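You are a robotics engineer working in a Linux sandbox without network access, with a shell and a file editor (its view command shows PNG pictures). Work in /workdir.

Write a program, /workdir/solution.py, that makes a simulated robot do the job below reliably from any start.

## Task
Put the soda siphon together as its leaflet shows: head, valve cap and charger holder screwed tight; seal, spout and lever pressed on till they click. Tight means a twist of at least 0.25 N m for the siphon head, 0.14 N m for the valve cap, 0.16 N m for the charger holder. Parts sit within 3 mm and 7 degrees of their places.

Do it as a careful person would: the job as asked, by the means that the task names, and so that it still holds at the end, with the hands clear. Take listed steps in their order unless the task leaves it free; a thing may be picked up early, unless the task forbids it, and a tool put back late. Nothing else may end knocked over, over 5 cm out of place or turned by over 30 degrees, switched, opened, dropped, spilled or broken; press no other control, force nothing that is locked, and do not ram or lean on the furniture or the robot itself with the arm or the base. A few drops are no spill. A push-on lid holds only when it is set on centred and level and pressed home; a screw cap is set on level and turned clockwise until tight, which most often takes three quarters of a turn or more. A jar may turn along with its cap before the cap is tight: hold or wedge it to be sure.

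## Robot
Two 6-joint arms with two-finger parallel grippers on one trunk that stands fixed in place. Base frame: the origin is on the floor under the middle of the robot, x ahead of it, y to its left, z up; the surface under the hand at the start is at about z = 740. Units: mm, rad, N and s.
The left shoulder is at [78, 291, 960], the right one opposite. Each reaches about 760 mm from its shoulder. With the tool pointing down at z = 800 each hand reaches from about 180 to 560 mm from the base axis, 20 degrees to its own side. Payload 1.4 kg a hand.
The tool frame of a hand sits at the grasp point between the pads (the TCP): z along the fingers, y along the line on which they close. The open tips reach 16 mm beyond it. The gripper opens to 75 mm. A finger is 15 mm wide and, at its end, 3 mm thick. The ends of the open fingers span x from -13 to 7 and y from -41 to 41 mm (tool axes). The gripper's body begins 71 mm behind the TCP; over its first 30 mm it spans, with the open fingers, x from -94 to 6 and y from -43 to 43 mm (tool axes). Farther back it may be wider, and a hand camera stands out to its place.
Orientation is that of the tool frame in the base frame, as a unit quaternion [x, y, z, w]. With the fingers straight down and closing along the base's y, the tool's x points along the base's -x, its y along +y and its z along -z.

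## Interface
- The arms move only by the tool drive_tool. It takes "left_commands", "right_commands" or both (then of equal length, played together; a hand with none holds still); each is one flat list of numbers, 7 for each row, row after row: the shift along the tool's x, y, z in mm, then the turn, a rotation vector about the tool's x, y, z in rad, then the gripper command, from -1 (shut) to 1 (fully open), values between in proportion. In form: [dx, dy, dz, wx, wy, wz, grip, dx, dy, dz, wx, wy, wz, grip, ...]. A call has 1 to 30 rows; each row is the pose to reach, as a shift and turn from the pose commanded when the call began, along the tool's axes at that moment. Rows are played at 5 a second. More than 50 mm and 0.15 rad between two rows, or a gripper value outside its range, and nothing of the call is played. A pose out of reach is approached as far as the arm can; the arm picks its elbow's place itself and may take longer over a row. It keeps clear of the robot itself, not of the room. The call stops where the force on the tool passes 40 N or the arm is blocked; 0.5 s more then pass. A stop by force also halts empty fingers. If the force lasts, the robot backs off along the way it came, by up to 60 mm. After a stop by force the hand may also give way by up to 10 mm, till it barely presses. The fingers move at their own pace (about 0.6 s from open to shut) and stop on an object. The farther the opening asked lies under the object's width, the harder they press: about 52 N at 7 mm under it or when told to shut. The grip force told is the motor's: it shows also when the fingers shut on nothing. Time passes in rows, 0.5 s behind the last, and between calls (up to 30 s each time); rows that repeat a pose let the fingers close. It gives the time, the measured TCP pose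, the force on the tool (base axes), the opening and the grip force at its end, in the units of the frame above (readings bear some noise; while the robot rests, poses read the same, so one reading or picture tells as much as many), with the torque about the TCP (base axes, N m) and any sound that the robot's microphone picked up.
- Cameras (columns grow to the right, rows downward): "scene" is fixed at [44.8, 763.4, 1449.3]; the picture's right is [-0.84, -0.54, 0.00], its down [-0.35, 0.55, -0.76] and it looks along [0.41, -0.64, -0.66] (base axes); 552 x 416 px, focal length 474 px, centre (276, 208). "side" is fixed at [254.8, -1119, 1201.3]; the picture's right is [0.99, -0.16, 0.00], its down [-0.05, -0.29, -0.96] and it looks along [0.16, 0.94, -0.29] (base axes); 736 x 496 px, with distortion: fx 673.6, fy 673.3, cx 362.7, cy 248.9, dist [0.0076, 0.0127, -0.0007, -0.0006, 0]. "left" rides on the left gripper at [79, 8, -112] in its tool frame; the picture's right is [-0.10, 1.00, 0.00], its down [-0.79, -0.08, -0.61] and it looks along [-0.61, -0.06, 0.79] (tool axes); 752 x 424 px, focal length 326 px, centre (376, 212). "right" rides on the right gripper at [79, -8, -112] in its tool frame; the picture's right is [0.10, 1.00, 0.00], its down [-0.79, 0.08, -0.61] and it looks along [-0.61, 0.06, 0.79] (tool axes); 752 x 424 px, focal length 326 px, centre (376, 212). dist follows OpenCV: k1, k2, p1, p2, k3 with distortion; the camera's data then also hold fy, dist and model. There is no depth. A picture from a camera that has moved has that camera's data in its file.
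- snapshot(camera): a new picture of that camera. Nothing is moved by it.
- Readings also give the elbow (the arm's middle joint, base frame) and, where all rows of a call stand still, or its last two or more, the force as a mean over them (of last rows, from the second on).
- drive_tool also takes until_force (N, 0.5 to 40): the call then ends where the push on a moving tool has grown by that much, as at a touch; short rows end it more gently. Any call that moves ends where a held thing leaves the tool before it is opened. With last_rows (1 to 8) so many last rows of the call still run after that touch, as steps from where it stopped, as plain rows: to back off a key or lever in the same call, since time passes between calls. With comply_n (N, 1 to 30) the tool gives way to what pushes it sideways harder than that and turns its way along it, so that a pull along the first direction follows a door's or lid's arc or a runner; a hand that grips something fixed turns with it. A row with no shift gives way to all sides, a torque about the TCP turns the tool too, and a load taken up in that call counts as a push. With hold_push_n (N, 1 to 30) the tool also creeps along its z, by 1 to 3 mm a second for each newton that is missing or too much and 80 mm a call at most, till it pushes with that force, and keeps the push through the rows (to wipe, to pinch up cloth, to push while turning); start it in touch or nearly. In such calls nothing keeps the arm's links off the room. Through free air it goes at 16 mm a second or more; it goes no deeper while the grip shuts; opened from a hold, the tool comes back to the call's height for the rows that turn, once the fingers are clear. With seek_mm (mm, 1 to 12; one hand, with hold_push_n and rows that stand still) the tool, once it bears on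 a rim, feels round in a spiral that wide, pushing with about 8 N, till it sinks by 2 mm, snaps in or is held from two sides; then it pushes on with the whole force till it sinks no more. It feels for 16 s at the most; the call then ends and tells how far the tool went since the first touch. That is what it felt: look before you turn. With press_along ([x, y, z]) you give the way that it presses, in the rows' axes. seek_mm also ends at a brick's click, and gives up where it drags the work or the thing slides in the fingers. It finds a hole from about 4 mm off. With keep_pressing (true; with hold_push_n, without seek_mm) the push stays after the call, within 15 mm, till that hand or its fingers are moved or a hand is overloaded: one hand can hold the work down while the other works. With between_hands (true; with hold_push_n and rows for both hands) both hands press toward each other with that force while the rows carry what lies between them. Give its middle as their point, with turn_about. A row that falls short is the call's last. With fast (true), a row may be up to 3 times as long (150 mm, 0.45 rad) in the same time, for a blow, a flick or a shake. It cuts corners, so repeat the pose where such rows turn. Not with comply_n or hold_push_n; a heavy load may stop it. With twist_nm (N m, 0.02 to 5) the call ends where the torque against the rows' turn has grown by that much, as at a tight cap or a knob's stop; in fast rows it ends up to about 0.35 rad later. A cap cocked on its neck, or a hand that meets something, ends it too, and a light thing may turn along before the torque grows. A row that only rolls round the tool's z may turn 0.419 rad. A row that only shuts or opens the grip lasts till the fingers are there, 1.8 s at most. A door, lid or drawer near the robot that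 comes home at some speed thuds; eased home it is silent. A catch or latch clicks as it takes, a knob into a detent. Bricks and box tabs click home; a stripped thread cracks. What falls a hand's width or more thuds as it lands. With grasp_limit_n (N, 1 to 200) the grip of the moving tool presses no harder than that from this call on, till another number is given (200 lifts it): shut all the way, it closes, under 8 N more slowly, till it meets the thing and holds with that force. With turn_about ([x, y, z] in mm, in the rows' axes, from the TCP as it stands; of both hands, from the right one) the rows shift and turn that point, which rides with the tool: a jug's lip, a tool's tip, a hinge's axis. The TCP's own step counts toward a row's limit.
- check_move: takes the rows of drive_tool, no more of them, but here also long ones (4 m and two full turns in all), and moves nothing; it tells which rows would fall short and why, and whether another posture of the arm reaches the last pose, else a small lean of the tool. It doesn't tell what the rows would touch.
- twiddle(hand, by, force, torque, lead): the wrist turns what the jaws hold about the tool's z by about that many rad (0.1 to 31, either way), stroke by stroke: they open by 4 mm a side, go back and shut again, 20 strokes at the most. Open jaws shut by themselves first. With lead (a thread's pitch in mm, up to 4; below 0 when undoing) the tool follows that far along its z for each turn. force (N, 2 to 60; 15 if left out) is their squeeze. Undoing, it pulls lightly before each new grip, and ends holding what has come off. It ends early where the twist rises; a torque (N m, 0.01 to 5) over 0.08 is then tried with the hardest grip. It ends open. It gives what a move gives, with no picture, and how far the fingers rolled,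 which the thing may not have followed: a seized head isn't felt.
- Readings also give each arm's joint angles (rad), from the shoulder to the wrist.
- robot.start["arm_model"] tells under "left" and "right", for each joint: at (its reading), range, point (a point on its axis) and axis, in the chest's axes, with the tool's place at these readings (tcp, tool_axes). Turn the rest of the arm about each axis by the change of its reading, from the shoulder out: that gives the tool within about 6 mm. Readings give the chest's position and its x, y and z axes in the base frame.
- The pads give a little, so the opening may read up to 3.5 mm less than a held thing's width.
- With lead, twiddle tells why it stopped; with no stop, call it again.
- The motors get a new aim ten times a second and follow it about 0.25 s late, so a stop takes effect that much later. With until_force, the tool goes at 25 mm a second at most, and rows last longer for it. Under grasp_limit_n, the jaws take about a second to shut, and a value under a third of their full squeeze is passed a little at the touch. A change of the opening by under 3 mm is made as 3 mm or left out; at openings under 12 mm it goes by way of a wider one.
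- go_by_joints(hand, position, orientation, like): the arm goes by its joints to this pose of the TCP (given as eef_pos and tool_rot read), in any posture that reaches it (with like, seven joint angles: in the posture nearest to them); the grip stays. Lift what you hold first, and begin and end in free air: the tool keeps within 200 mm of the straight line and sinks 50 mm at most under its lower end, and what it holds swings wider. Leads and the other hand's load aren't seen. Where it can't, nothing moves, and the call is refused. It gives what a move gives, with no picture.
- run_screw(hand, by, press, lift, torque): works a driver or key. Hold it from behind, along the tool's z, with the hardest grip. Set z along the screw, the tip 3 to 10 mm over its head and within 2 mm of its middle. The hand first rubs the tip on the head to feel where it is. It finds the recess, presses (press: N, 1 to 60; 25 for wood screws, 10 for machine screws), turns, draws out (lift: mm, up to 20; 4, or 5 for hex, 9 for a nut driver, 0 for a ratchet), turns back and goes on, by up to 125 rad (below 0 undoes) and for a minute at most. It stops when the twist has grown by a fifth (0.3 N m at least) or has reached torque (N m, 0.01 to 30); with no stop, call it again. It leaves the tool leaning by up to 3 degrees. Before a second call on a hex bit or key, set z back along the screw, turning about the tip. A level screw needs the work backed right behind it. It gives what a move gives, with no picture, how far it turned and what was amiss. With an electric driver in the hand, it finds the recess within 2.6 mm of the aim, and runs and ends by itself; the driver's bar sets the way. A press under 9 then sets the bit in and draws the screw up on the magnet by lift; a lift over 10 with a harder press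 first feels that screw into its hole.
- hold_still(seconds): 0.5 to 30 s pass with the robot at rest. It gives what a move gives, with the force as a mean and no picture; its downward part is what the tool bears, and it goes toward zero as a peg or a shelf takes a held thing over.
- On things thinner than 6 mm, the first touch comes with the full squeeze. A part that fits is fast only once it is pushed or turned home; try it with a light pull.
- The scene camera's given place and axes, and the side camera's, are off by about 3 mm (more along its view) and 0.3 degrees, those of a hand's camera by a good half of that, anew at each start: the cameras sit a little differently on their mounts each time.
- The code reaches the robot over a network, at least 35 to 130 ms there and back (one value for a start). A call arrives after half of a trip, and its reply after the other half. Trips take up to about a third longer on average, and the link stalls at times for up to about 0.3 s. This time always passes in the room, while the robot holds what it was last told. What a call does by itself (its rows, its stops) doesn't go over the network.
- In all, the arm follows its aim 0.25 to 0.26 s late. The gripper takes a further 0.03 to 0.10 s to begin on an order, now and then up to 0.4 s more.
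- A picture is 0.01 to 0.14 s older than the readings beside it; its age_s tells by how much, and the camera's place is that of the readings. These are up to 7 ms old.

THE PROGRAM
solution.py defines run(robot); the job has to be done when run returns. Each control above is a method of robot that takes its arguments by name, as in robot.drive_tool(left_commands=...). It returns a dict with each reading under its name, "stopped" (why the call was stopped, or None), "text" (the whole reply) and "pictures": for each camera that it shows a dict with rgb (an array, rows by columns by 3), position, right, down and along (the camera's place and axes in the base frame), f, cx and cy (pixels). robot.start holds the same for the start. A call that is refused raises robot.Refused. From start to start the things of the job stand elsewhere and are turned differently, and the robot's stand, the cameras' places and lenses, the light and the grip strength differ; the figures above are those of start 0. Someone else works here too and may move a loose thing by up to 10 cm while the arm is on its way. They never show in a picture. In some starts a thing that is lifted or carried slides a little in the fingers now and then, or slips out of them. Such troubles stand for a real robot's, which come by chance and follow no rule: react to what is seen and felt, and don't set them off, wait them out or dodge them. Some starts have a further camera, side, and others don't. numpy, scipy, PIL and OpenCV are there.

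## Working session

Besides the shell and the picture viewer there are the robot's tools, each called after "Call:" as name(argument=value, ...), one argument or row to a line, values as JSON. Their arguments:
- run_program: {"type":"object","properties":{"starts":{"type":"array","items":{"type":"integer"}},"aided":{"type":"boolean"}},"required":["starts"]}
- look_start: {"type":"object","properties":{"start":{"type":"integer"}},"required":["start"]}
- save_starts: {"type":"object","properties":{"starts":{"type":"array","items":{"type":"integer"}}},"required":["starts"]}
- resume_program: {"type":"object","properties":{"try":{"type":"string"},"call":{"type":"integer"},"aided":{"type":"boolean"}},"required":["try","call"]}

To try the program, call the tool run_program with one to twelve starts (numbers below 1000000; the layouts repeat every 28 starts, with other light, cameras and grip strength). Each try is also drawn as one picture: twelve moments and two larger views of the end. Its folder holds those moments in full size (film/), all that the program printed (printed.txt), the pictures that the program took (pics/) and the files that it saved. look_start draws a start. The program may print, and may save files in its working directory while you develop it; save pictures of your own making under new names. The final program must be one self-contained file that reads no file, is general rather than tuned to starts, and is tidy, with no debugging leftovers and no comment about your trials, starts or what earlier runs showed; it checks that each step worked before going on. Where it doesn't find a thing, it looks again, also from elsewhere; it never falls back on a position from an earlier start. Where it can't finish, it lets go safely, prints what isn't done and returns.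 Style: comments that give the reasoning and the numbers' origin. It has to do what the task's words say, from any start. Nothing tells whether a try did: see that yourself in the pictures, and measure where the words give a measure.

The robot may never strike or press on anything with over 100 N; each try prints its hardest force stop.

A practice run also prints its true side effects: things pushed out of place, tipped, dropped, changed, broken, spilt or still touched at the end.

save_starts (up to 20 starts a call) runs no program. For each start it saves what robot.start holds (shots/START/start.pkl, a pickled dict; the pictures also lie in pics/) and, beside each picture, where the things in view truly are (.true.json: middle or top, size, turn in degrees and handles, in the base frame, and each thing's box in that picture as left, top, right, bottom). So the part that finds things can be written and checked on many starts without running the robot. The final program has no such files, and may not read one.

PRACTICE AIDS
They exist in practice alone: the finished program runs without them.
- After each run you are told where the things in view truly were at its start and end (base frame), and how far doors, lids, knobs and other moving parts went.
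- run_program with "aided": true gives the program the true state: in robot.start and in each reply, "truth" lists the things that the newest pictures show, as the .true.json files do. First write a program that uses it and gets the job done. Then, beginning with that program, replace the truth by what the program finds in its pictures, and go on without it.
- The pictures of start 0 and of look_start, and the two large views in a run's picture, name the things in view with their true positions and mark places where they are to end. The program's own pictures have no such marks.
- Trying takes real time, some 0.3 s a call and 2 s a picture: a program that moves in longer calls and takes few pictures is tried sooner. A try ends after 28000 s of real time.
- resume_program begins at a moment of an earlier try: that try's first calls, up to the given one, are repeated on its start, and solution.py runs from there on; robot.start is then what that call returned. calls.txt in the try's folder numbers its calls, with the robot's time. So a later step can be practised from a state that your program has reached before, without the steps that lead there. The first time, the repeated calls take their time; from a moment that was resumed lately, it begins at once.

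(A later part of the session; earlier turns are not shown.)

```bash
cd /workdir && cat src/f_sight.py
```

```text
# ---------------------------------------------------------------------------
# Finding things on the table and following them
# ---------------------------------------------------------------------------

# The colour that leads to each thing (None: any small patch of edges). Things are sought in this order,
# the unmistakable ones first, so that they are accounted for when the plain ones are sought.
CUES = {"head": GREEN, "collar": BLUE, "gasket": RED, "block": WOOD, "riser": YELLOW, "holder": GREEN,
        "bottle": None, "seal": ORANGE, "cap": BLACK, "lever": BLACK, "piston": BRASS, "sleeve": None,
        "charger": SLATE, "spout": None, "spring": None}
PLAIN = {"bottle", "sleeve", "charger", "spout", "spring"}
CELL = 10
PLACES = np.mgrid[150:801:CELL, -600:601:CELL].transpose(1, 2, 0)  # a grid over the table


def level_frame(name, T):
    """The base's axes at a thing's middle."""
    return pose(apply(T, SHAPES[name].middle))


def resting_spread(name, T, mm, degrees):
    """The spread of a thing that may have slid and turned on the table."""
    flat = abs(T[2, 2]) > 0.99
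    A = adjoint(inv(T) @ level_frame(name, T))
    return A @ np.diag(sigmas((mm, mm, 0.05 if flat else 0.25), (*[0.05 if flat else 0.5] * 2, degrees)) ** 2) @ A.T


class Sight(Belief):
    def __init__(self):
        super().__init__()
        self.opening = dict.fromkeys(SIDE, OPEN)
        self.whites = {hand: [] for hand in SIDE}
        self.strayed = set(CUES)  # things that haven't been found yet, or weren't where they should be
        self.support = {}  # how well the pictures bore out each find
        # For each of the places: how far it is from the table's edge, and whether nothing unknown lies on it.
        self.inland, self.vacant = np.full(PLACES.shape[:2], 99, np.float32), None

    def placed(self):
        return [name for name in self.things() if self.root(name) not in self.strayed and name not in self.strayed]

    def bodies(self, *but):
        return ([(SHAPES[name], self.pose(name)) for name in self.placed() if name not in but]
                + [body for hand in SIDE if hand not in but for body in gripper(hand, self.pose(hand), self.opening[hand])])

    def state(self):
        return {hand: (self.read[hand], self.q[hand], self.opening[hand]) for hand in SIDE}

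    def restore(self, state):
        for hand, (T, q, self.opening[hand]) in state.items():
            self.note(hand, T, q)

    def develop(self, hand, data):
        """A picture with the state of the arms it was taken in."""
        picture = Picture(data, self.pose(hand + " eye"))
        picture.hand, picture.state = hand, self.state()
        uv = np.mgrid[4:picture.size[0]:12, 4:picture.size[1]:12].reshape(2, -1).T
        # The table is the bright, nearly grey surface within reach.
        rgb, far = picture.smooth[uv[:, 1], uv[:, 0]], np.linalg.norm(picture.on_plane(uv, TABLE)[:, :2], axis=1)
        grey = rgb[(far < 720) & (rgb.min(axis=1) > 0.7 * rgb.max(axis=1)) & (rgb.max(axis=1) > 100)]
        if len(grey) > 150 or not self.whites[hand]:
            self.whites[hand].append(np.median(grey if len(grey) else rgb, axis=0))
        picture.balance(np.median(self.whites[hand], axis=0))
        return picture

    def recall(self, picture):
        """Goes back to the moment of a picture; gives the name of its camera."""
        self.restore(picture.state)
        picture.T = self.pose(picture.hand + " eye")
        return picture.hand + " eye"

    def see_fingers(self, picture):
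        """Learns how the camera sits on its hand."""
        for side in (-1, 1):
            eye, hand = self.recall(picture), picture.hand
            T = self.pose(hand) @ shift(y=side * self.opening[hand] / 2)
            H = self.relative(hand, eye, T)
            fit = Fit(picture, FINGERTIPS[side], T, H @ self.P @ H.T, [])
            if fit.edges > 0.6:
                self.learn(H, fit.information / 4, fit.pull / 4)

    def unsettle(self, name, share=1.0):
        """Admits that a thing may have moved a little: slid or swung between the pads, or slid on the table."""
        root = self.root(name)
        if root in SIDE:
            self.loosen(name, share * sigmas((1, 0.1, 1), (0.3, 2, 0.3)), self.pose(root) @ shift(z=10))
        else:
            self.loosen(root, share * sigmas((1, 1, 0), (0, 0, 1)), level_frame(root, self.pose(root)))

    def match(self, picture, name, slack=0.0):
        """Fits a thing to a picture, with so many mm more doubt than is known of."""
        T, H = self.pose(name), self.relative(name, self.recall(picture))
        A = adjoint(pose(SHAPES[name].middle))
        spread = H @ self.P @ H.T + A @ np.diag(sigmas(slack, slack / 3) ** 2) @ A.T
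        fit = Fit(picture, SHAPES[name], T, spread, self.bodies(name))
        fit.good = (fit.edges > 0.5 and fit.outline.shown > 0.25 and fit.off @ fit.off < 30
                    and (fit.colour > 0.2 or not fit.tinted or name in PLAIN))
        return fit, H

    def see(self, picture, wanted, others=True):
        """Learns from the things in a picture. Tells of each in view whether it was where it should be.

        Plain things are easily mistaken, so they count only if they are wanted; those get a wider search too.
        """
        seen = {}
        for name in [name for name in CUES if name in self.placed() and (name in wanted or (others and name not in PLAIN))]:
            fit, H = self.match(picture, name)
            if name in wanted and fit.edges < 0.75 and fit.outline.shown > 0.35:
                wide, _ = self.match(picture, name, 4.0)
                if wide.good and wide.edges > fit.edges + 0.1:
                    self.loosen(picture.hand, sigmas(3, 0.5))
                    self.unsettle(name, 3)
                    fit, H = self.match(picture, name)
            if fit.good and (name in wanted or fit.outline.shown > 0.5):
                self.learn(H, fit.information, fit.pull)
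                seen[name] = True
            elif fit.outline.shown > 0.6 and len(fit.outline) >= 16:
                seen[name] = False
        return seen

    def unexplained(self, picture, mask, name, margin=0):
        """A mask at half size, less what lies out of reach, on other things or within a margin of them."""
        v, u = np.nonzero(mask[::2, ::2])
        x, y, _ = picture.on_plane(2 * np.c_[u, v], TABLE + 10).T
        # A tall thing at the end of the arms' reach hides the table some way beyond.
        u, v = (a[(x > 130) & (np.hypot(x - 60, np.abs(y) - 300) < 830) & (np.abs(y) < 720)] for a in (u, v))
        free = np.isinf(cast(self.bodies(name), picture.eye, picture.rays(2 * np.c_[u, v]))[0])
        masks = np.zeros((2, *mask[::2, ::2].shape), np.uint8)
        masks[free.astype(int), v, u] = 1
        return masks[1] & ~cv2.dilate(masks[0], np.ones((2 * margin + 1,) * 2))

    def patches(self, picture, name):
        """The places of patches of a thing's colour and size on bare table, each with how far off it may be."""
        shape, cue, leads = SHAPES[name], CUES[name], []
        if name == "bottle":  # it mirrors the room, but is large enough to be tried everywhere
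            places = PLACES[8::5, ::5].reshape(-1, 2)
            return [(at, 15) for at in places[picture.inside(picture.project(np.insert(places, 2, TABLE + 90, axis=1)))]]
        mask = self.unexplained(picture, picture.colours[cue] if cue else picture.steep, name)
        _, _, boxes, middles = cv2.connectedComponentsWithStats(cv2.dilate(mask, np.ones((2, 2), np.uint8)))
        for (left, top, width, height, area), uv in zip(boxes[1:], 2 * middles[1:] - 1):
            around = picture.bare[max(2 * top - 8, 0):2 * (top + height) + 6, max(2 * left - 8, 0):2 * (left + width) + 6]
            rim = np.r_[around[0], around[-1], around[:, 0], around[:, -1]].mean()
            at = picture.on_plane(uv[None], TABLE + min(shape.middle[2], 15))[0]
            across = 2 * math.hypot(width, height) * np.linalg.norm(at - picture.eye) / picture.focus
            if area >= 7 and rim > 0.3 and 0.6 * shape.radius < across < 4.5 * shape.radius + 10:
                leads.append((at[:2], 0.35 * shape.radius + 2))
        return leads

    def on_table(self, points, margin):
        return sample(self.inland, ((points[None, :, :2] - PLACES[0, 0]) / CELL)[..., ::-1])[0] > margin

    def clutter(self, picture, name):
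        """Like patches, but the 15 places on the table that have the most edges which nothing accounts for."""
        sharp = picture.steep & (cv2.morphologyEx(picture.smooth[..., 1], cv2.MORPH_GRADIENT, np.ones((3, 3))) > 12)
        v, u = np.nonzero(self.unexplained(picture, sharp, name, 3))
        size = np.clip(SHAPES[name].radius, 15, 40)
        points = picture.on_plane(2 * np.c_[np.r_[u, 0], np.r_[v, 0]], TABLE + 5)
        cells, counts = np.unique(np.round(points[self.on_table(points, 15), :2] / size), axis=0, return_counts=True)
        return [(size * at, 0.45 * size) for at in cells[np.argsort(-counts)[:min(np.sum(counts > 4), 15)]]]

    def guesses(self, picture, name, leads):
        """The poses of a thing that one picture suggests."""
        self.recall(picture)
        shape, others = SHAPES[name], self.bodies(name)
        starts = [(9, self.pose(name), 5)] if self.parent.get(name, name) is None else []  # it may not have moved
        for (at, doubt), tilt in itertools.product(leads(picture, name), RESTS[name]):
            tried = []
            for degrees in [0] if name in ROUND and tilt % 180 == 0 else range(0, 360, 10 if shape.radius > 60 else 20):
                T = resting(name, tilt, *at, degrees)
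                outline = Outline(picture, shape, T, others if shape.radius > 90 else [])
                if len(outline) >= 8 and outline.shown > 0.4:
                    reach = int(2 * doubt * picture.focus / np.linalg.norm(T[:3, 3] - picture.eye))
                    tried.append((sum(agreement(picture, outline, outline.uv, min(reach, 70))).max(), T, doubt))
            starts += sorted(tried, key=lambda entry: -entry[0])[:2 if tilt == RESTS[name][0] else 1]
        fits = [Fit(picture, shape, T, resting_spread(name, T, doubt, 7), others)
                for score, T, doubt in sorted(starts, key=lambda entry: -entry[0])[:20] if score > 0.2]
        fits = [fit for fit in fits if fit.outline.shown > 0.4]
        return [fit.T for fit in sorted(fits, key=lambda fit: -self.evidence(name, fit))[:2] if self.evidence(name, fit) > 0]

    def evidence(self, name, fit):
        """How much a fit speaks for (above zero) or against a thing being there.

        A true fit finds 65 to 95 % of its edges, one on print or on another thing 50 to 65 %. It also has its
        colour and bare table beside it, though less surely: black and metal shine, and things stand close.
        """
        if len(fit.outline) < 8:
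            return 0.0
        crowded = 0 if name == "bottle" else max(0.55 - fit.apart(), 0)
        tint = np.interp(fit.colour, (0, 0.25, 0.45, 1), (-0.4, -0.1, 0, 0.2)) if fit.tinted else 0
        return max(fit.edges - 0.55 - crowded / 2 + tint, -0.25) * fit.outline.shown

    def find(self, pictures, names=CUES, near=None):
        """Seeks strayed things in some pictures, or just near a spot in them, and keeps each one's best guess."""
        now = self.state()
        for name in [name for name in names if name in self.strayed and name not in self.parent.values()]:
            self.support[name], found, first = self.likeliest(name, pictures, near)
            if found is not None:
                self.add(name, None, found, resting_spread(name, found, 12, 4))
                self.strayed.remove(name)
                for picture in sorted(pictures, key=lambda picture: picture is not first):
                    self.see(picture, [name], False)
        self.restore(now)

    def likeliest(self, name, pictures, near):
        """The evidence for the best guess at a thing's pose, that guess or None, and the picture it came from."""
        best, found, first = 0.1, None, None
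        taken = cKDTree(np.vstack([apply(T, shape.skin) for shape, T in self.bodies()]))
        for leads, source in itertools.product((self.patches, self.clutter), pictures):
            if best > (1 if leads == self.patches else 0.4):
                break
            for T in self.guesses(source, name, leads):
                middle = apply(T, SHAPES[name].middle)
                if ((found is not None and np.abs(gap(T, found) / sigmas(3, 5)).max() < 1)
                        or (near is not None and math.dist(near[:2], middle[:2]) > 140)
                        or taken.query(middle)[0] < 8 or not self.on_table(middle[None], 0)):
                    continue
                spread, total = resting_spread(name, T, 3, 3) + self.spread(self.recall(source), None, T), 0
                for picture in pictures:
                    doubt = spread + self.spread(self.recall(picture), None, T)
                    total += self.evidence(name, Fit(picture, SHAPES[name], T, doubt, self.bodies()))
                # A part is nearly always in its usual rest.
                total *= 1 if abs(T[2, 2] - math.cos(math.radians(RESTS[name][0]))) < 0.3 else 0.75
                if total > best:
                    best, found, first = total, T, source
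        return best, found, first

    def find_siphon(self, pictures):
        """Finds the bottle with the parts on it near its last place, turned any way: first roughly, then closely."""
        now, T = self.state(), self.pose("bottle")
        parts = [name for name in self.things() if self.root(name) == "bottle"]
        siphon = Assembly([(SHAPES[name], inv(T) @ self.pose(name)) for name in parts])
        for step, doubt in ((45, 25), (15, 6)):
            fits = np.array([[Fit(picture, siphon, start, self.spread(self.recall(picture), None, start)
                                  + resting_spread("bottle", start, doubt, 6), self.bodies()) for picture in pictures]
                             for start in T @ spins(step if "head" in parts else 360)])
            scores = np.array([[fit.edges * fit.colour * fit.outline.shown for fit in row] for row in fits])
            best = scores.sum(axis=1).argmax()
            T = fits[best, scores[best].argmax()].T
            T = resting("bottle", 0, *T[:2, 3], heading(T[:3, 0]))
        if scores[best].max() > 0.15:
            self.add("bottle", None, T, resting_spread("bottle", T, 5, 4))
            self.strayed.remove("bottle")
            for picture in pictures:
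                self.see(picture, {"bottle", "head"} & set(parts))
        self.restore(now)

    def find_swing(self, name, pictures):
        """Finds which way a part points that is loose on its pin. A mere fit would be content with its socket."""
        start, swings, scores = self.local[name], np.arange(-48, 49, 6), []
        self.loosen(name, sigmas(0.1, (1.5, 1.5, 3)))
        for degrees in swings:
            self.local[name] = start @ turn("z", degrees)
            fits = [self.match(picture, name)[0] for picture in pictures]
            scores.append(sum((fit.edges - 0.55) * len(fit.outline) for fit in fits) - abs(degrees) / 8)
        self.local[name] = start @ turn("z", swings[np.argmax(scores)])

    def find_leaflet(self, pictures):
        """Stands the leaflet where the pictures agree best on the print that it bears."""
        now, inks, best = self.state(), [], -np.inf
        for picture in pictures:
            self.recall(picture)
            uv = np.mgrid[0:picture.size[1]:4, 0:picture.size[0]:4][::-1]
            depth, _ = cast(self.bodies("leaflet"), picture.eye, picture.rays(uv.reshape(2, -1).T))
            hidden = cv2.dilate(np.uint8(np.isfinite(depth)).reshape(uv.shape[1:]), np.ones((5, 5)))
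            hidden[[0, -1]] = hidden[:, [0, -1]] = 1  # what lies outside a picture has no vote
            fine, broad = (cv2.GaussianBlur(picture.smooth[..., 1], (0, 0), blur)[::4, ::4] for blur in (3, 8))
            inks.append(np.clip(20 * (broad - fine) / (broad + 30), -1, 1) * (hidden == 0))
        self.restore(now)
        # Each slanting plane is tried as a long strip, in which the sheet is the best run of 28 columns.
        up, along = np.mgrid[0:1:20j, -720:721:15]
        for degrees, far in itertools.product(range(-60, 61, 2), range(450, 900, 8)):
            points = apply(turn("z", degrees), np.dstack([far + 134 * up, along, TABLE + 265 * up]))
            ink = np.array([sample(image, picture.project(points) / 4) for picture, image in zip(pictures, inks)])
            pairs = (ink.sum(axis=0) ** 2 - (ink ** 2).sum(axis=0)) / np.maximum(np.count_nonzero(ink, axis=0), 1)
            votes = np.convolve(pairs.sum(axis=0), np.ones(28), "same") * (np.abs(points[0, :, 1]) < 500)
            if votes.max() > best:
                best, T = votes.max(), turn("z", degrees) @ shift(far, along[0, votes.argmax()] - 7, TABLE)
        self.add("leaflet", None, T, np.zeros((6, 6)))

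    def find_table(self, pictures):
        """Takes the table for the hull of the largest pale patch. The floor is red, but for its thin joints."""
        now, votes = self.state(), np.zeros(PLACES.shape[:2])
        for picture in pictures:
            self.recall(picture)
            uv = picture.project(np.insert(PLACES, 2, TABLE, axis=2))
            free = np.isinf(cast(self.bodies(), picture.eye, picture.rays(uv.reshape(-1, 2)))[0]).reshape(votes.shape)
            votes += (free & picture.inside(uv)) * (sample(picture.pale.astype(np.float32), uv) - 0.5)
        self.restore(now)
        pale, other = (cv2.morphologyEx(np.uint8(mask), cv2.MORPH_OPEN, np.ones((3, 3))) for mask in (votes > 0, votes < 0))
        _, labels, sizes, _ = cv2.connectedComponentsWithStats(pale)
        hull = cv2.convexHull(cv2.findNonZero(np.uint8(labels == 1 + sizes[1:, -1].argmax())))
        table = cv2.fillConvexPoly(np.zeros_like(pale), hull, 1)
        self.inland, self.vacant = CELL * (cv2.distanceTransform(table, cv2.DIST_L2, 5) - 0.5), table > other
```

```bash
cd /workdir && cat src/g_motion.py
```

```text
# ---------------------------------------------------------------------------
# Keeping clear of things, and moving
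# ---------------------------------------------------------------------------

class Trouble(Exception):
    """A step didn't go as it should. The caller makes things safe and tries again."""


BALL = unit(Shape(box(ROBOT, (-1, 1), (-1, 1), (-1, 1)), step=0.6).skin)
LEVERS = np.array([750, 700, 500, 300, 230, 150])  # the most that a point of the hand moves per rad of each joint
NEAR, FAR = 14.0, 50.0  # clearance beyond this doesn't matter to a hand at work, and to one on its way


@functools.cache
def hand_points(hand, opening, coarse):
    """Points over a hand and the margin that each needs: none at the fingertips, 6 mm from the palm back."""
    points = np.vstack([apply(T, shape.skin) for shape, T in gripper(hand, pose(), opening)])
    tips = points[:, 2] > -25
    points = np.vstack([thinned(points[tips], 6 if coarse else 2.5), thinned(points[~tips], 14 if coarse else 10)])
    return points, np.interp(points[:, 2], (-70, -15), (6, 0))


class Room:
    """All that one arm and its load have to keep clear of, as a cloud of points."""

    def __init__(self, sight, hand, *but):
        self.sight, self.hand, other = sight, hand, OTHER[hand]
        names = [name for name in sight.things() if name not in but]
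        clouds = {name: apply(sight.pose(name), SHAPES[name].skin) for name in names}
        load = [clouds.pop(name) for name in names if sight.root(name) == hand]
        self.load = thinned(apply(inv(sight.pose(hand)), np.vstack(load)), 5) if load else np.zeros((0, 3))
        if other not in but:
            clouds[other] = np.vstack([apply(sight.pose(other), hand_points(other, round(sight.opening[other]), False)[0])]
                                      + [middle + radius * BALL for middle, radius in zip(*limbs(other, sight.q[other]))])
        self.tree = cKDTree(np.vstack([TRUNK.skin, *clouds.values()]))

    def clearance(self, T, q, opening, travelling=False):
        """The least distance to anything. The table and the load count only for a travelling arm."""
        (points, margins), (middles, radii) = hand_points(self.hand, round(opening), travelling), limbs(self.hand, q)
        if travelling:
            points, margins = np.vstack([points, self.load]), np.r_[margins, np.zeros(len(self.load))]
        points = apply(T, points)
        above = min(points[:, 2].min(), (middles[:, 2] - radii).min()) - self.sight.floor
        far = FAR if travelling else NEAR
        return min((self.tree.query(points, distance_upper_bound=far + 6)[0] - margins).min(), far,
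                   (self.tree.query(middles)[0] - radii).min(), above / 2 if travelling else far * (above > 0.7))

    def clearance_at(self, q):
        T = self.sight.corrected(self.hand, chain(self.hand, q)[0], error_terms(self.hand, q))
        return self.clearance(T, q, self.sight.opening[self.hand], True)

    def route(self, start, end):
        """Joint angles to pass through on a short way that keeps 20 mm clear, less only near its ends."""
        ends = [(q, self.clearance_at(q) - 1.5) for q in (start, end)]

        def slack(q):
            return self.clearance_at(q) - min(20, *[spare + 0.05 * np.abs(q - at) @ LEVERS for at, spare in ends])

        def passable(a, b):
            way, length = 0, np.abs(b - a) @ LEVERS + 1e-6
            while way < length:
                spare = slack(a + (b - a) * way / length)
                if spare < 0:
                    return False
                way += spare + 8
            return True

        nodes, known, chance = [start, end], {}, self.sight.chance
        for q, up, back in itertools.product((start, end), (0, 60, 140), (0, 70)):
            nodes.append(joints(self.hand, shift(z=up) @ chain(self.hand, q)[0] @ shift(z=-back)))
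        for _ in range(8):
            nodes[2:] = [q for q in np.clip(nodes[2:], JOINT_LOW + 0.06, JOINT_HIGH - 0.06)
                         if q[2] > FOREARM_BEND + 0.15 and chain(self.hand, q)[0][0, 3] > 170 and slack(q) > 0]
            cost = np.linalg.norm((np.array(nodes)[:, None] - nodes) * LEVERS, axis=2) + 80
            while True:
                total, before = dijkstra(cost, indices=1, return_predecessors=True)
                if np.isinf(total[0]):
                    break
                path = [0]
                while path[-1] != 1:
                    path.append(before[path[-1]])
                for i, j in zip(path, path[1:]):
                    key = frozenset((nodes[i].tobytes(), nodes[j].tobytes()))
                    if key not in known:
                        known[key] = passable(nodes[i], nodes[j])
                    if not known[key]:
                        cost[i, j] = cost[j, i] = np.inf
                        break
                else:
                    return [nodes[i] for i in path]
            nodes += [start + (end - start) * chance.random() + chance.normal(0, 0.4, 6) for _ in range(20)]
        raise Trouble(f"there is no clear way for the {self.hand} arm")


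class Arms(Sight):
    """Moves the hands to where they are truly wanted, as far as the arms' errors are known."""

    def __init__(self, robot):
        super().__init__()
        self.robot, self.grip, self.chance = robot, dict.fromkeys(SIDE, OPEN), np.random.default_rng(0)
        self.force = {hand: np.zeros(3) for hand in SIDE}  # what each hand is made to push with
        self.floor = TABLE + 185  # till the table has been seen, the bottle may stand anywhere
        self.take(robot.start)

    def take(self, reply):
        self.last = reply
        for hand in SIDE:
            T = pose(reply[hand + "_eef_pos"], Rotation.from_quat(reply[hand + "_tool_rot"]).as_matrix())
            self.note(hand, T, np.delete(reply[hand + "_joint angles"], 2))
            self.opening[hand] = reply[hand + "_gripper_width"]
        return reply

    def snap(self, hand):
        return self.develop(hand, self.robot.snapshot(camera=hand)["pictures"][hand])

    def play(self, hand, readings, force=None, **options):
        """Sends the tool through poses as it reads them, and changes its push to a force on the way.

        The poses count from the present reading, so a sag or a push stays.
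        """
        forces = np.linspace(self.force[hand], self.force[hand] if force is None else force, len(readings) + 1)
        sent, *goals = [leading(hand, T, push) for T, push in zip([self.read[hand], *readings], forces)]
        grip = 2 * self.grip[hand] / OPEN - 1
        rows = [float(value) for T in inv(sent) @ goals for value in (*T[:3, 3], *rotvec(T), grip)]
        reply = self.take(self.robot.drive_tool(**{hand + "_commands": rows}, **options))
        # After a stop the robot commands the pose that it reads, which ends any push.
        self.force[hand] = forces[-1] * (not reply["stopped"])
        return reply

    def bear(self, hand, force):
        """Pushes with a force on what the hand touches or holds."""
        return self.play(hand, [self.read[hand]] * (2 + int(np.linalg.norm(force - self.force[hand]) / 3)), force)

    def follow(self, hand, way, pace):
        """Follows a way (from 0..1 to a reading) at so many mm a row, easing in and out; nothing may stop it."""
        marks = [way(share) for share in np.linspace(0, 1, 9)]
        steps = np.array([gap(a, b) for a, b in zip(marks, marks[1:])]).reshape(-1, 2, 3)
        count = int(8 * (np.linalg.norm(steps, axis=2) / (pace, 0.0028 * pace)).max() * np.pi / 2) + 1
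        shares = np.r_[(1 - np.cos(np.linspace(0, np.pi, count + 1)[1:])) / 2, 1]
        for part in np.array_split(shares, len(shares) // 24 + 1):
            if self.play(hand, [way(share) for share in part])["stopped"]:
                raise Trouble(f"the {hand} arm was stopped")
            # The soft wrist may be held back by centimetres without a stop, and has to be eased off then.
            short = gap(self.read[hand], way(part[-1]))[:3]
            if np.linalg.norm(short) > 25:
                self.step(hand, -1.4 * short, 10)
                raise Trouble(f"the {hand} arm was held back")

    def slide(self, hand, goal, pace=20.0):
        """Moves the tool along a straight line."""
        start = self.pose(hand)
        if min(leeway(self.posture(hand, blend(start, goal, share))) for share in (0.5, 1)) < -0.03:
            raise Trouble(f"the {hand} arm can't reach where it should")
        self.follow(hand, lambda share: self.reading_for(hand, blend(start, goal, share)), pace)

    def withdraw(self, hand, far):
        """Draws the tool straight back, as much of the way as the arm can."""
        goals = self.pose(hand) @ np.array([shift(z=-back) for back in np.linspace(0, far, 8)])
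        self.slide(hand, goals[np.cumprod(leeway(self.posture(hand, goals[1:])) > -0.015).sum()])

    def step(self, hand, way, pace=3.0, **options):
        """Shifts the tool from where it was last sent, without turning it."""
        count = min(int(np.linalg.norm(way) / pace) + 1, 28)
        shares = [*np.arange(1, count + 1) / count, 1]
        return self.play(hand, [pose(share * np.array(way)) @ self.read[hand] for share in shares], **options)

    def spin(self, hand, middle, degrees, **options):
        """Turns the tool clockwise about an upright axis; tells how far it went."""
        start = self.pose(hand)
        self.play(hand, [self.reading_for(hand, pose(middle) @ turn("z", -a) @ pose(-middle) @ start)
                         for a in np.linspace(0, degrees, int(abs(degrees) / 6) + 2)[1:]], **options)
        return -math.degrees(gap(start, self.pose(hand))[5])

    def settle(self, hand, goal, point=(0, 0, 12), within=0.5):
        """Brings a point of the tool near its goal.

        Friction lets each move land some 0.4 mm off by chance, so only a share of each miss is made up for.
        """
        for _ in range(6):
            miss = apply(goal, point) - apply(self.pose(hand), point)
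            if np.linalg.norm(miss * (1, 1, 0.6)) < within:
                break
            self.step(hand, miss * np.interp(np.linalg.norm(miss), (1, 3), (0.5, 0.9)))

    def travel(self, hand, goal):
        """Takes the tool to a goal by a way that is clear."""
        end = joints(hand, self.reading_for(hand, goal))
        if leeway(end) < -0.02:
            raise Trouble(f"the {hand} arm can't reach where it should")
        path = Room(self, hand).route(joints(hand, self.read[hand]), end)
        for b in path[1:]:
            a = joints(hand, self.read[hand])
            self.follow(hand, lambda share: chain(hand, a + (b - a) * share)[0], 40.0)

    def fingers(self, hand, opening, **options):
        self.grip[hand] = min(opening, OPEN)
        self.play(hand, [self.read[hand]] * 3, **options)
```

```bash
cd /workdir && cat src/h_plans.py
```

```text
# ---------------------------------------------------------------------------
# Where each part goes, and how to hold it on the way
# ---------------------------------------------------------------------------

@dataclass
class Seat:
    parent: str
    T: np.ndarray  # the fitted part's pose on its parent
    entry: float  # how far above that it first meets anything
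    rim: float = -99.0  # the height on the fitted part that fingers have to stay above
    loose: float = 0.0  # how far above its place it stands till it is screwed or pressed home


SEATS = {
    "collar": Seat("bottle", shift(z=158), 27),
    "sleeve": Seat("bottle", shift(z=129.1), 55.9, 55.9),
    "riser": Seat("bottle", shift(z=18.5), 169.5, 169.5),
    "gasket": Seat("bottle", shift(z=191.9), 6.5, -2),
    "head": Seat("bottle", shift(z=171), 27, loose=9),
    "piston": Seat("head", shift(z=40), 22, 22),
    "spring": Seat("head", shift(z=47.5), 28.5, 14.5),
    "cap": Seat("head", shift(z=52), 12, loose=5),
    "spout": Seat("head", pose(SPOUT_PIN) @ shift(z=38.5) @ turn("z", 180), 11.5, -0.5, 3),
    "seal": Seat("head", pose(INLET) @ shift(z=39), 8.7, 7.7, 3),
    "charger": Seat("head", pose(INLET) @ shift(z=40), 9),
    "holder": Seat("head", pose(INLET) @ shift(z=39.3), 64, loose=6),
    "lever": Seat("head", pose(LEVER_PIN) @ shift(z=38.5) @ turn("z", -90), 11.5, -0.5, 3),
}


@dataclass
class Hold:
    """A place where a part can be gripped."""
    frame: np.ndarray  # on the part, midway between the pads; they close along its y
    width: float
    round: bool = True  # whether they may as well close along any other line square to its z
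    cost: float = 0.0


HOLDS = {
    "bottle": [Hold(shift(z=175), 34.2)],
    "collar": [Hold(shift(z=6), 56), Hold(shift(z=9), 56, cost=0.5)],
    "sleeve": [Hold(shift(z=57.4), 34.8), Hold(shift(z=46), 24.6, cost=1)],
    "riser": [Hold(shift(z=171.3), 31.6), Hold(shift(z=148), 7.8, cost=1)],
    "gasket": [Hold(shift(z=5), 34), Hold(shift(z=7), 34, cost=0.5)],
    "head": [Hold(shift(z=52), 22.4)],
    "piston": [Hold(shift(z=31), 4.8), Hold(shift(z=17), 4.8, cost=1)],
    "spring": [Hold(shift(z=9.5), 11.6)],
    "cap": [Hold(shift(z=9), 32)],
    "spout": [Hold(shift(z=10), 15.4)],
    "seal": [Hold(shift(z=10), 19)],
    "charger": [Hold(shift(z=46), 17.6)],
    "holder": [Hold(shift(z=48), 29.6)],
    "lever": [Hold(shift(z=38), 15.8), Hold(shift(z=20), 15.8), Hold(shift(62, 0, 40.6) @ turn("x", 90), 6.4, False, 1)],
}

PLAY = 7.0  # between each open finger and the part
BACK = 45.0  # the straight approach to a grasp
HOVER = 10.0  # above a part's entry, where the way through free air ends
SPINS = ROUND | {"head"}  # these may be set down turned any way about their own axis


@dataclass
class Grasp:
    hand: str
    T: np.ndarray  # the tool's pose on the part
    hold: Hold
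    cost: float = 0.0

    @property
    def opening(self):
        return min(self.hold.width + 2 * PLAY, OPEN)


@dataclass
class Family:
    """Grasps between which a held part changes by no more than a spin that doesn't matter."""
    hold: Hold
    cost: float
    poses: np.ndarray


@functools.cache
def families(name):
    """All grasps in which the fingers meet a part only where they should."""
    found, (heights, backs, thick) = [], np.array(FINGER_SECTIONS[::-1]).T
    for hold, lean, depth in itertools.product(HOLDS[name], range(-170, 181, 10), (9, 6, 3.5)):
        poses = (hold.frame @ spins(10 if hold.round else 180) @ turn("y", -lean) @ DOWN @ shift(-1, 0, depth - 16))
        tried = poses[:1] if name in ROUND else poses
        x, y, z = np.moveaxis((SHAPES[name].skin - tried[:, None, :3, 3]) @ tried[:, :3, :3], -1, 0)
        between = (x < 7) & (z < 17) & (x > np.interp(z, heights, backs) - 1)
        out = np.abs(y) - hold.width / 2
        bad = (between & (out > 0.5) & (out < PLAY + np.interp(z, heights, thick) + 3)) | ((z < -60) & (x < 15) & (x > -105))
        poses = poses[np.broadcast_to(~bad.any(axis=1), len(poses))]
        found += [Family(hold, hold.cost + (9 - depth) / 5, group)
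                  for group in ([poses] if name in SPINS else poses[:, None]) if len(group)]
    return found


@functools.cache
def spins(step):
    return np.array([turn("z", degrees) for degrees in range(0, 360, step)])


def strain(q, margin=0.05):
    """The cost of postures so near a limit of the arm."""
    spare = leeway(q)
    return np.where(spare < margin, np.inf, 25 * np.maximum(0.35 - spare, 0) ** 2)


def crowding(clearance, margin=2.5):
    return np.inf if clearance < margin else (NEAR - clearance) ** 2 / 60


def cheapest(costs, further, tries):
    """The least sum of a cost and a further one that is slow to reckon, and its index; None if all are infinite.

    It gives up after so many tries once something will do, else after five times as many.
    """
    best, chosen = np.inf, None
    for count, index in enumerate(np.argsort(costs)):
        if costs[index] >= best or count >= tries * (5 if chosen is None else 1):
            break
        cost = costs[index] + further(index)
        if cost < best:
            best, chosen = cost, index
    return best, chosen


def release_height(name, T, width):
    """How far above its seat a part has to be let go, so that the fingers stay off the rim."""
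    points = apply(T, hand_points("left", round(width), False)[0])
    lowest = points[np.linalg.norm(points[:, :2], axis=1) < 22, 2].min(initial=999)
    return max(SEATS[name].rim + 1 - lowest, SEATS[name].loose)


class Station:
    """A pose in which a part is taken or left, with what that costs in each of some families of grasps.

    A subclass tells which poses the tool passes through there, and what else speaks against a grasp.
    A plan keeps full margins; once the part is in hand, a small share of them has to do.
    """

    def __init__(self, planner, rooms, name, T, kinds, share=1.0):
        self.planner, self.rooms, self.name, self.T, self.kinds, self.known = planner, rooms, name, T, kinds, {}
        self.share = share
        self.starts = np.cumsum([0] + [len(family.poses) for family in kinds])
        self.poses = np.concatenate([family.poses for family in kinds])
        bias = self.bias() + np.repeat(planner.whim(len(kinds)), np.diff(self.starts))
        fine, self.costs = np.isfinite(bias), {hand: bias.copy() for hand in rooms}
        way = self.way(fine)
        for hand, costs in self.costs.items():
            costs[fine] += strain(planner.posture(hand, way), 0.07 * share - 0.02).max(axis=0, initial=0)
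        self.rough = np.array([np.minimum.reduceat(costs, self.starts[:-1]) for costs in self.costs.values()])

    def best(self, hand, kind):
        """The cost and the tool's pose on the part for the best of a family, the things around allowed for."""
        def further(index):
            clearance = NEAR
            for T in self.way([self.starts[kind] + index])[:, 0]:
                opening = min(self.kinds[kind].hold.width + 2 * self.play, OPEN)
                clearance = min(clearance, self.rooms[hand].clearance(T, self.planner.posture(hand, T), opening))
                if clearance < 2.5 * self.share:
                    break
            return crowding(clearance, 2.5 * self.share)

        if (hand, kind) not in self.known:
            cost, index = cheapest(self.costs[hand][self.starts[kind]:self.starts[kind + 1]], further, 4)
            self.known[hand, kind] = cost, None if index is None else self.kinds[kind].poses[index]
        return self.known[hand, kind]


class OnTable(Station):
    play = PLAY

    def bias(self):
        """Best are fingers that point down and close on a level line."""
        tools = self.T @ self.poses
        slant, down = np.abs(tools[:, 2, 1]), -tools[:, 2, 2]
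        tips = tools[:, 2] @ (6, 0, 16, 1)
        fine = (down > 0.25 * self.share) & (slant < 0.7 - 0.1 * self.share) & (tips > TABLE + 0.7 * self.share)
        return np.where(fine, 3 * slant + 2 * (1 - down), np.inf)

    def way(self, which):
        tools = self.T @ self.poses[which]
        return np.array([tools, tools @ shift(z=-BACK / 2), tools @ shift(z=-BACK), shift(z=25) @ tools])


class OnSeat(Station):
    play = 3.0

    def bias(self):
        self.low = np.repeat([release_height(self.name, family.poses[0], family.hold.width) for family in self.kinds],
                             np.diff(self.starts))
        return np.where(self.low <= SEATS[self.name].entry - 1 - 2 * self.share, self.low / 15, np.inf)

    def way(self, which):
        tools, entry = self.T @ self.poses[which], SEATS[self.name].entry
        low = tools.copy()
        low[:, 2, 3] += self.low[which] + 3
        return np.array([low, low @ shift(z=-15), low @ shift(z=-35), shift(z=entry / 2 + HOVER) @ tools,
                         shift(z=entry + HOVER) @ tools])


def rough_transfer(start, end):
    """Hands by families: the cost of taking a part from one station to another, the things around left aside."""
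    return start.rough + end.rough + [family.cost for family in start.kinds]


def transfer(start, end):
    """The best grasp that takes a part from one station to another, or None."""
    hands, count = list(start.rooms), len(start.kinds)

    def further(index):
        row, kind = divmod(index, count)
        there = end.best(hands[row], kind)[0] - end.rough[row, kind]
        return there if np.isinf(there) else there + start.best(hands[row], kind)[0] - start.rough[row, kind]

    cost, index = cheapest(rough_transfer(start, end).ravel(), further, 30)
    if index is not None:
        hand, kind = hands[index // count], index % count
        return Grasp(hand, start.best(hand, kind)[1], start.kinds[kind].hold, cost)


class Planner(Arms):
    def __init__(self, robot):
        super().__init__(robot)
        self.setbacks = 0

    def whim(self, count):
        """Costs by chance, which grow with each setback in a step, so that what failed isn't just repeated."""
        return 0.5 * max(self.setbacks - 1, 0) * self.chance.random(count)

    def seat(self, name):
        return self.pose(SEATS[name].parent) @ SEATS[name].T

    def height(self, name):
        """How far a part is above its seat."""
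        return (inv(self.seat(name)) @ self.pose(name))[2, 3]

    def rooms(self, *but):
        """What each arm has to keep clear of while the other is parked."""
        return {hand: Room(self, hand, OTHER[hand], *but) for hand in SIDE}

    def free_spots(self, name, radius):
        """Places on bare table with room for a thing, well apart, the best first."""
        inland = CELL * (cv2.distanceTransform(np.uint8(self.vacant), cv2.DIST_L2, 5) - 0.5)
        free = cKDTree(np.vstack([apply(self.pose(other), SHAPES[other].skin)[:, :2]
                                  for other in self.things() if self.root(other) != name])).query(PLACES)[0]
        costs = np.maximum(65 + radius - free, 0) ** 2 / 900
        costs += np.linalg.norm((PLACES - (320 if name == "bottle" else 390, 0)) * (1, 0.8), axis=2) / 40
        if name == "bottle":
            # Up at the head, the fingers can point down only within 385 mm of a shoulder.
            costs += np.maximum(np.linalg.norm(np.abs(PLACES) - shoulder("left")[:2], axis=2) - 370, 0) / 15
        costs[(np.minimum(free, inland) < radius + 15) | (PLACES[..., 0] < 250)] = np.inf
        while np.isfinite(costs).any():
            spot = PLACES.reshape(-1, 2)[costs.argmin()]
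            costs[np.linalg.norm(PLACES - spot, axis=2) < 90] = np.inf
            yield spot

    def plan(self, name):
        """The grasp in which to lift a part, and the station to set it down at first if no good grasp also fits it."""
        rooms, kinds = self.rooms(), families(name)
        here, seat = OnTable(self, rooms, name, self.pose(name), kinds), OnSeat(self, rooms, name, self.seat(name), kinds)
        direct = transfer(here, seat)
        if direct and direct.cost < 6:
            return direct, None
        rooms, radius = self.rooms(name), SHAPES[name].radius
        stops = [OnTable(self, rooms, name, resting(name, tilt, *spot, degrees), kinds)
                 for spot in itertools.islice(self.free_spots(name, radius), 5) for tilt in SETTLED[name]
                 for degrees in ([0] if name in SPINS and tilt % 180 == 0 else range(0, 360, 30))]

        def further(index):
            legs = transfer(here, stops[index]), transfer(stops[index], seat)
            return sum(leg.cost if leg else np.inf for leg in legs) - rough[index]

        rough = np.array([rough_transfer(here, stop).min() + rough_transfer(stop, seat).min() for stop in stops])
        cost, index = cheapest(rough, further, 6)
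        # Setting a part down on the way has to be worth it.
        if index is None or (direct and direct.cost < cost / 2 + 3):
            return direct, None
        return transfer(here, stops[index]), stops[index]

    def viewpoint(self, hand, spot, radius, across=None):
        """A pose from which a hand's camera sees a spot well, at a wide angle to another line of sight if given."""
        # A large thing is seen from farther off, and one on the table also from higher up, clear of its neighbours.
        low = spot[2] < TABLE + 60
        others, wide, steepness = self.bodies(hand), max(radius - 35, 0) / 3 + 6 * low, 55 if low else 35
        targets = spot + np.mgrid[-1:2, -1:2, -1:2].reshape(3, -1).T * (radius / 2, radius / 2, 5)
        # The spot is put in the upper half of the picture, which the fingers leave free.
        fars, holds = zip(*[(far, shift(z=-far) @ turn("z", roll) @ turn("x", -up) @ turn("y", aside)
                             @ inv(camera_mount(hand))) for far in np.array((150, 190, 240, 310)) + 9 * wide
                            for roll in range(0, 360, 30) for aside, up in ((0, 18), (-28, 14), (28, 14))])
        poses, costs = [], []
        for around, down in itertools.product(range(0, 360, 15), (20, 35, 50, 65)):
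            sight = turn("z", around) @ turn("y", 90 + down)
            rays = targets - (spot - 200 * sight[:3, 2])
            depth, _ = cast(others, spot - 200 * sight[:3, 2], unit(rays))
            cost = 5 * np.mean(depth < np.linalg.norm(rays, axis=1) - 2 * radius) + abs(down - steepness) / (30 if low else 60)
            if across is not None:
                cost += 3 * (unit(across[:2]) @ unit(sight[:2, 2])) ** 2
            poses.extend(pose(spot) @ sight @ holds)
            costs.extend(cost + np.array(fars) / 80)
        room, postures = Room(self, hand), self.posture(hand, np.array(poses))

        def further(index):
            clearance = room.clearance(poses[index], postures[index], OPEN, True) - wide
            return np.inf if clearance < 18 else max(35 - clearance, 0) / 20

        index = cheapest(costs + strain(postures) + self.whim(len(costs)), further, 200)[1]
        return None if index is None else poses[index]
```

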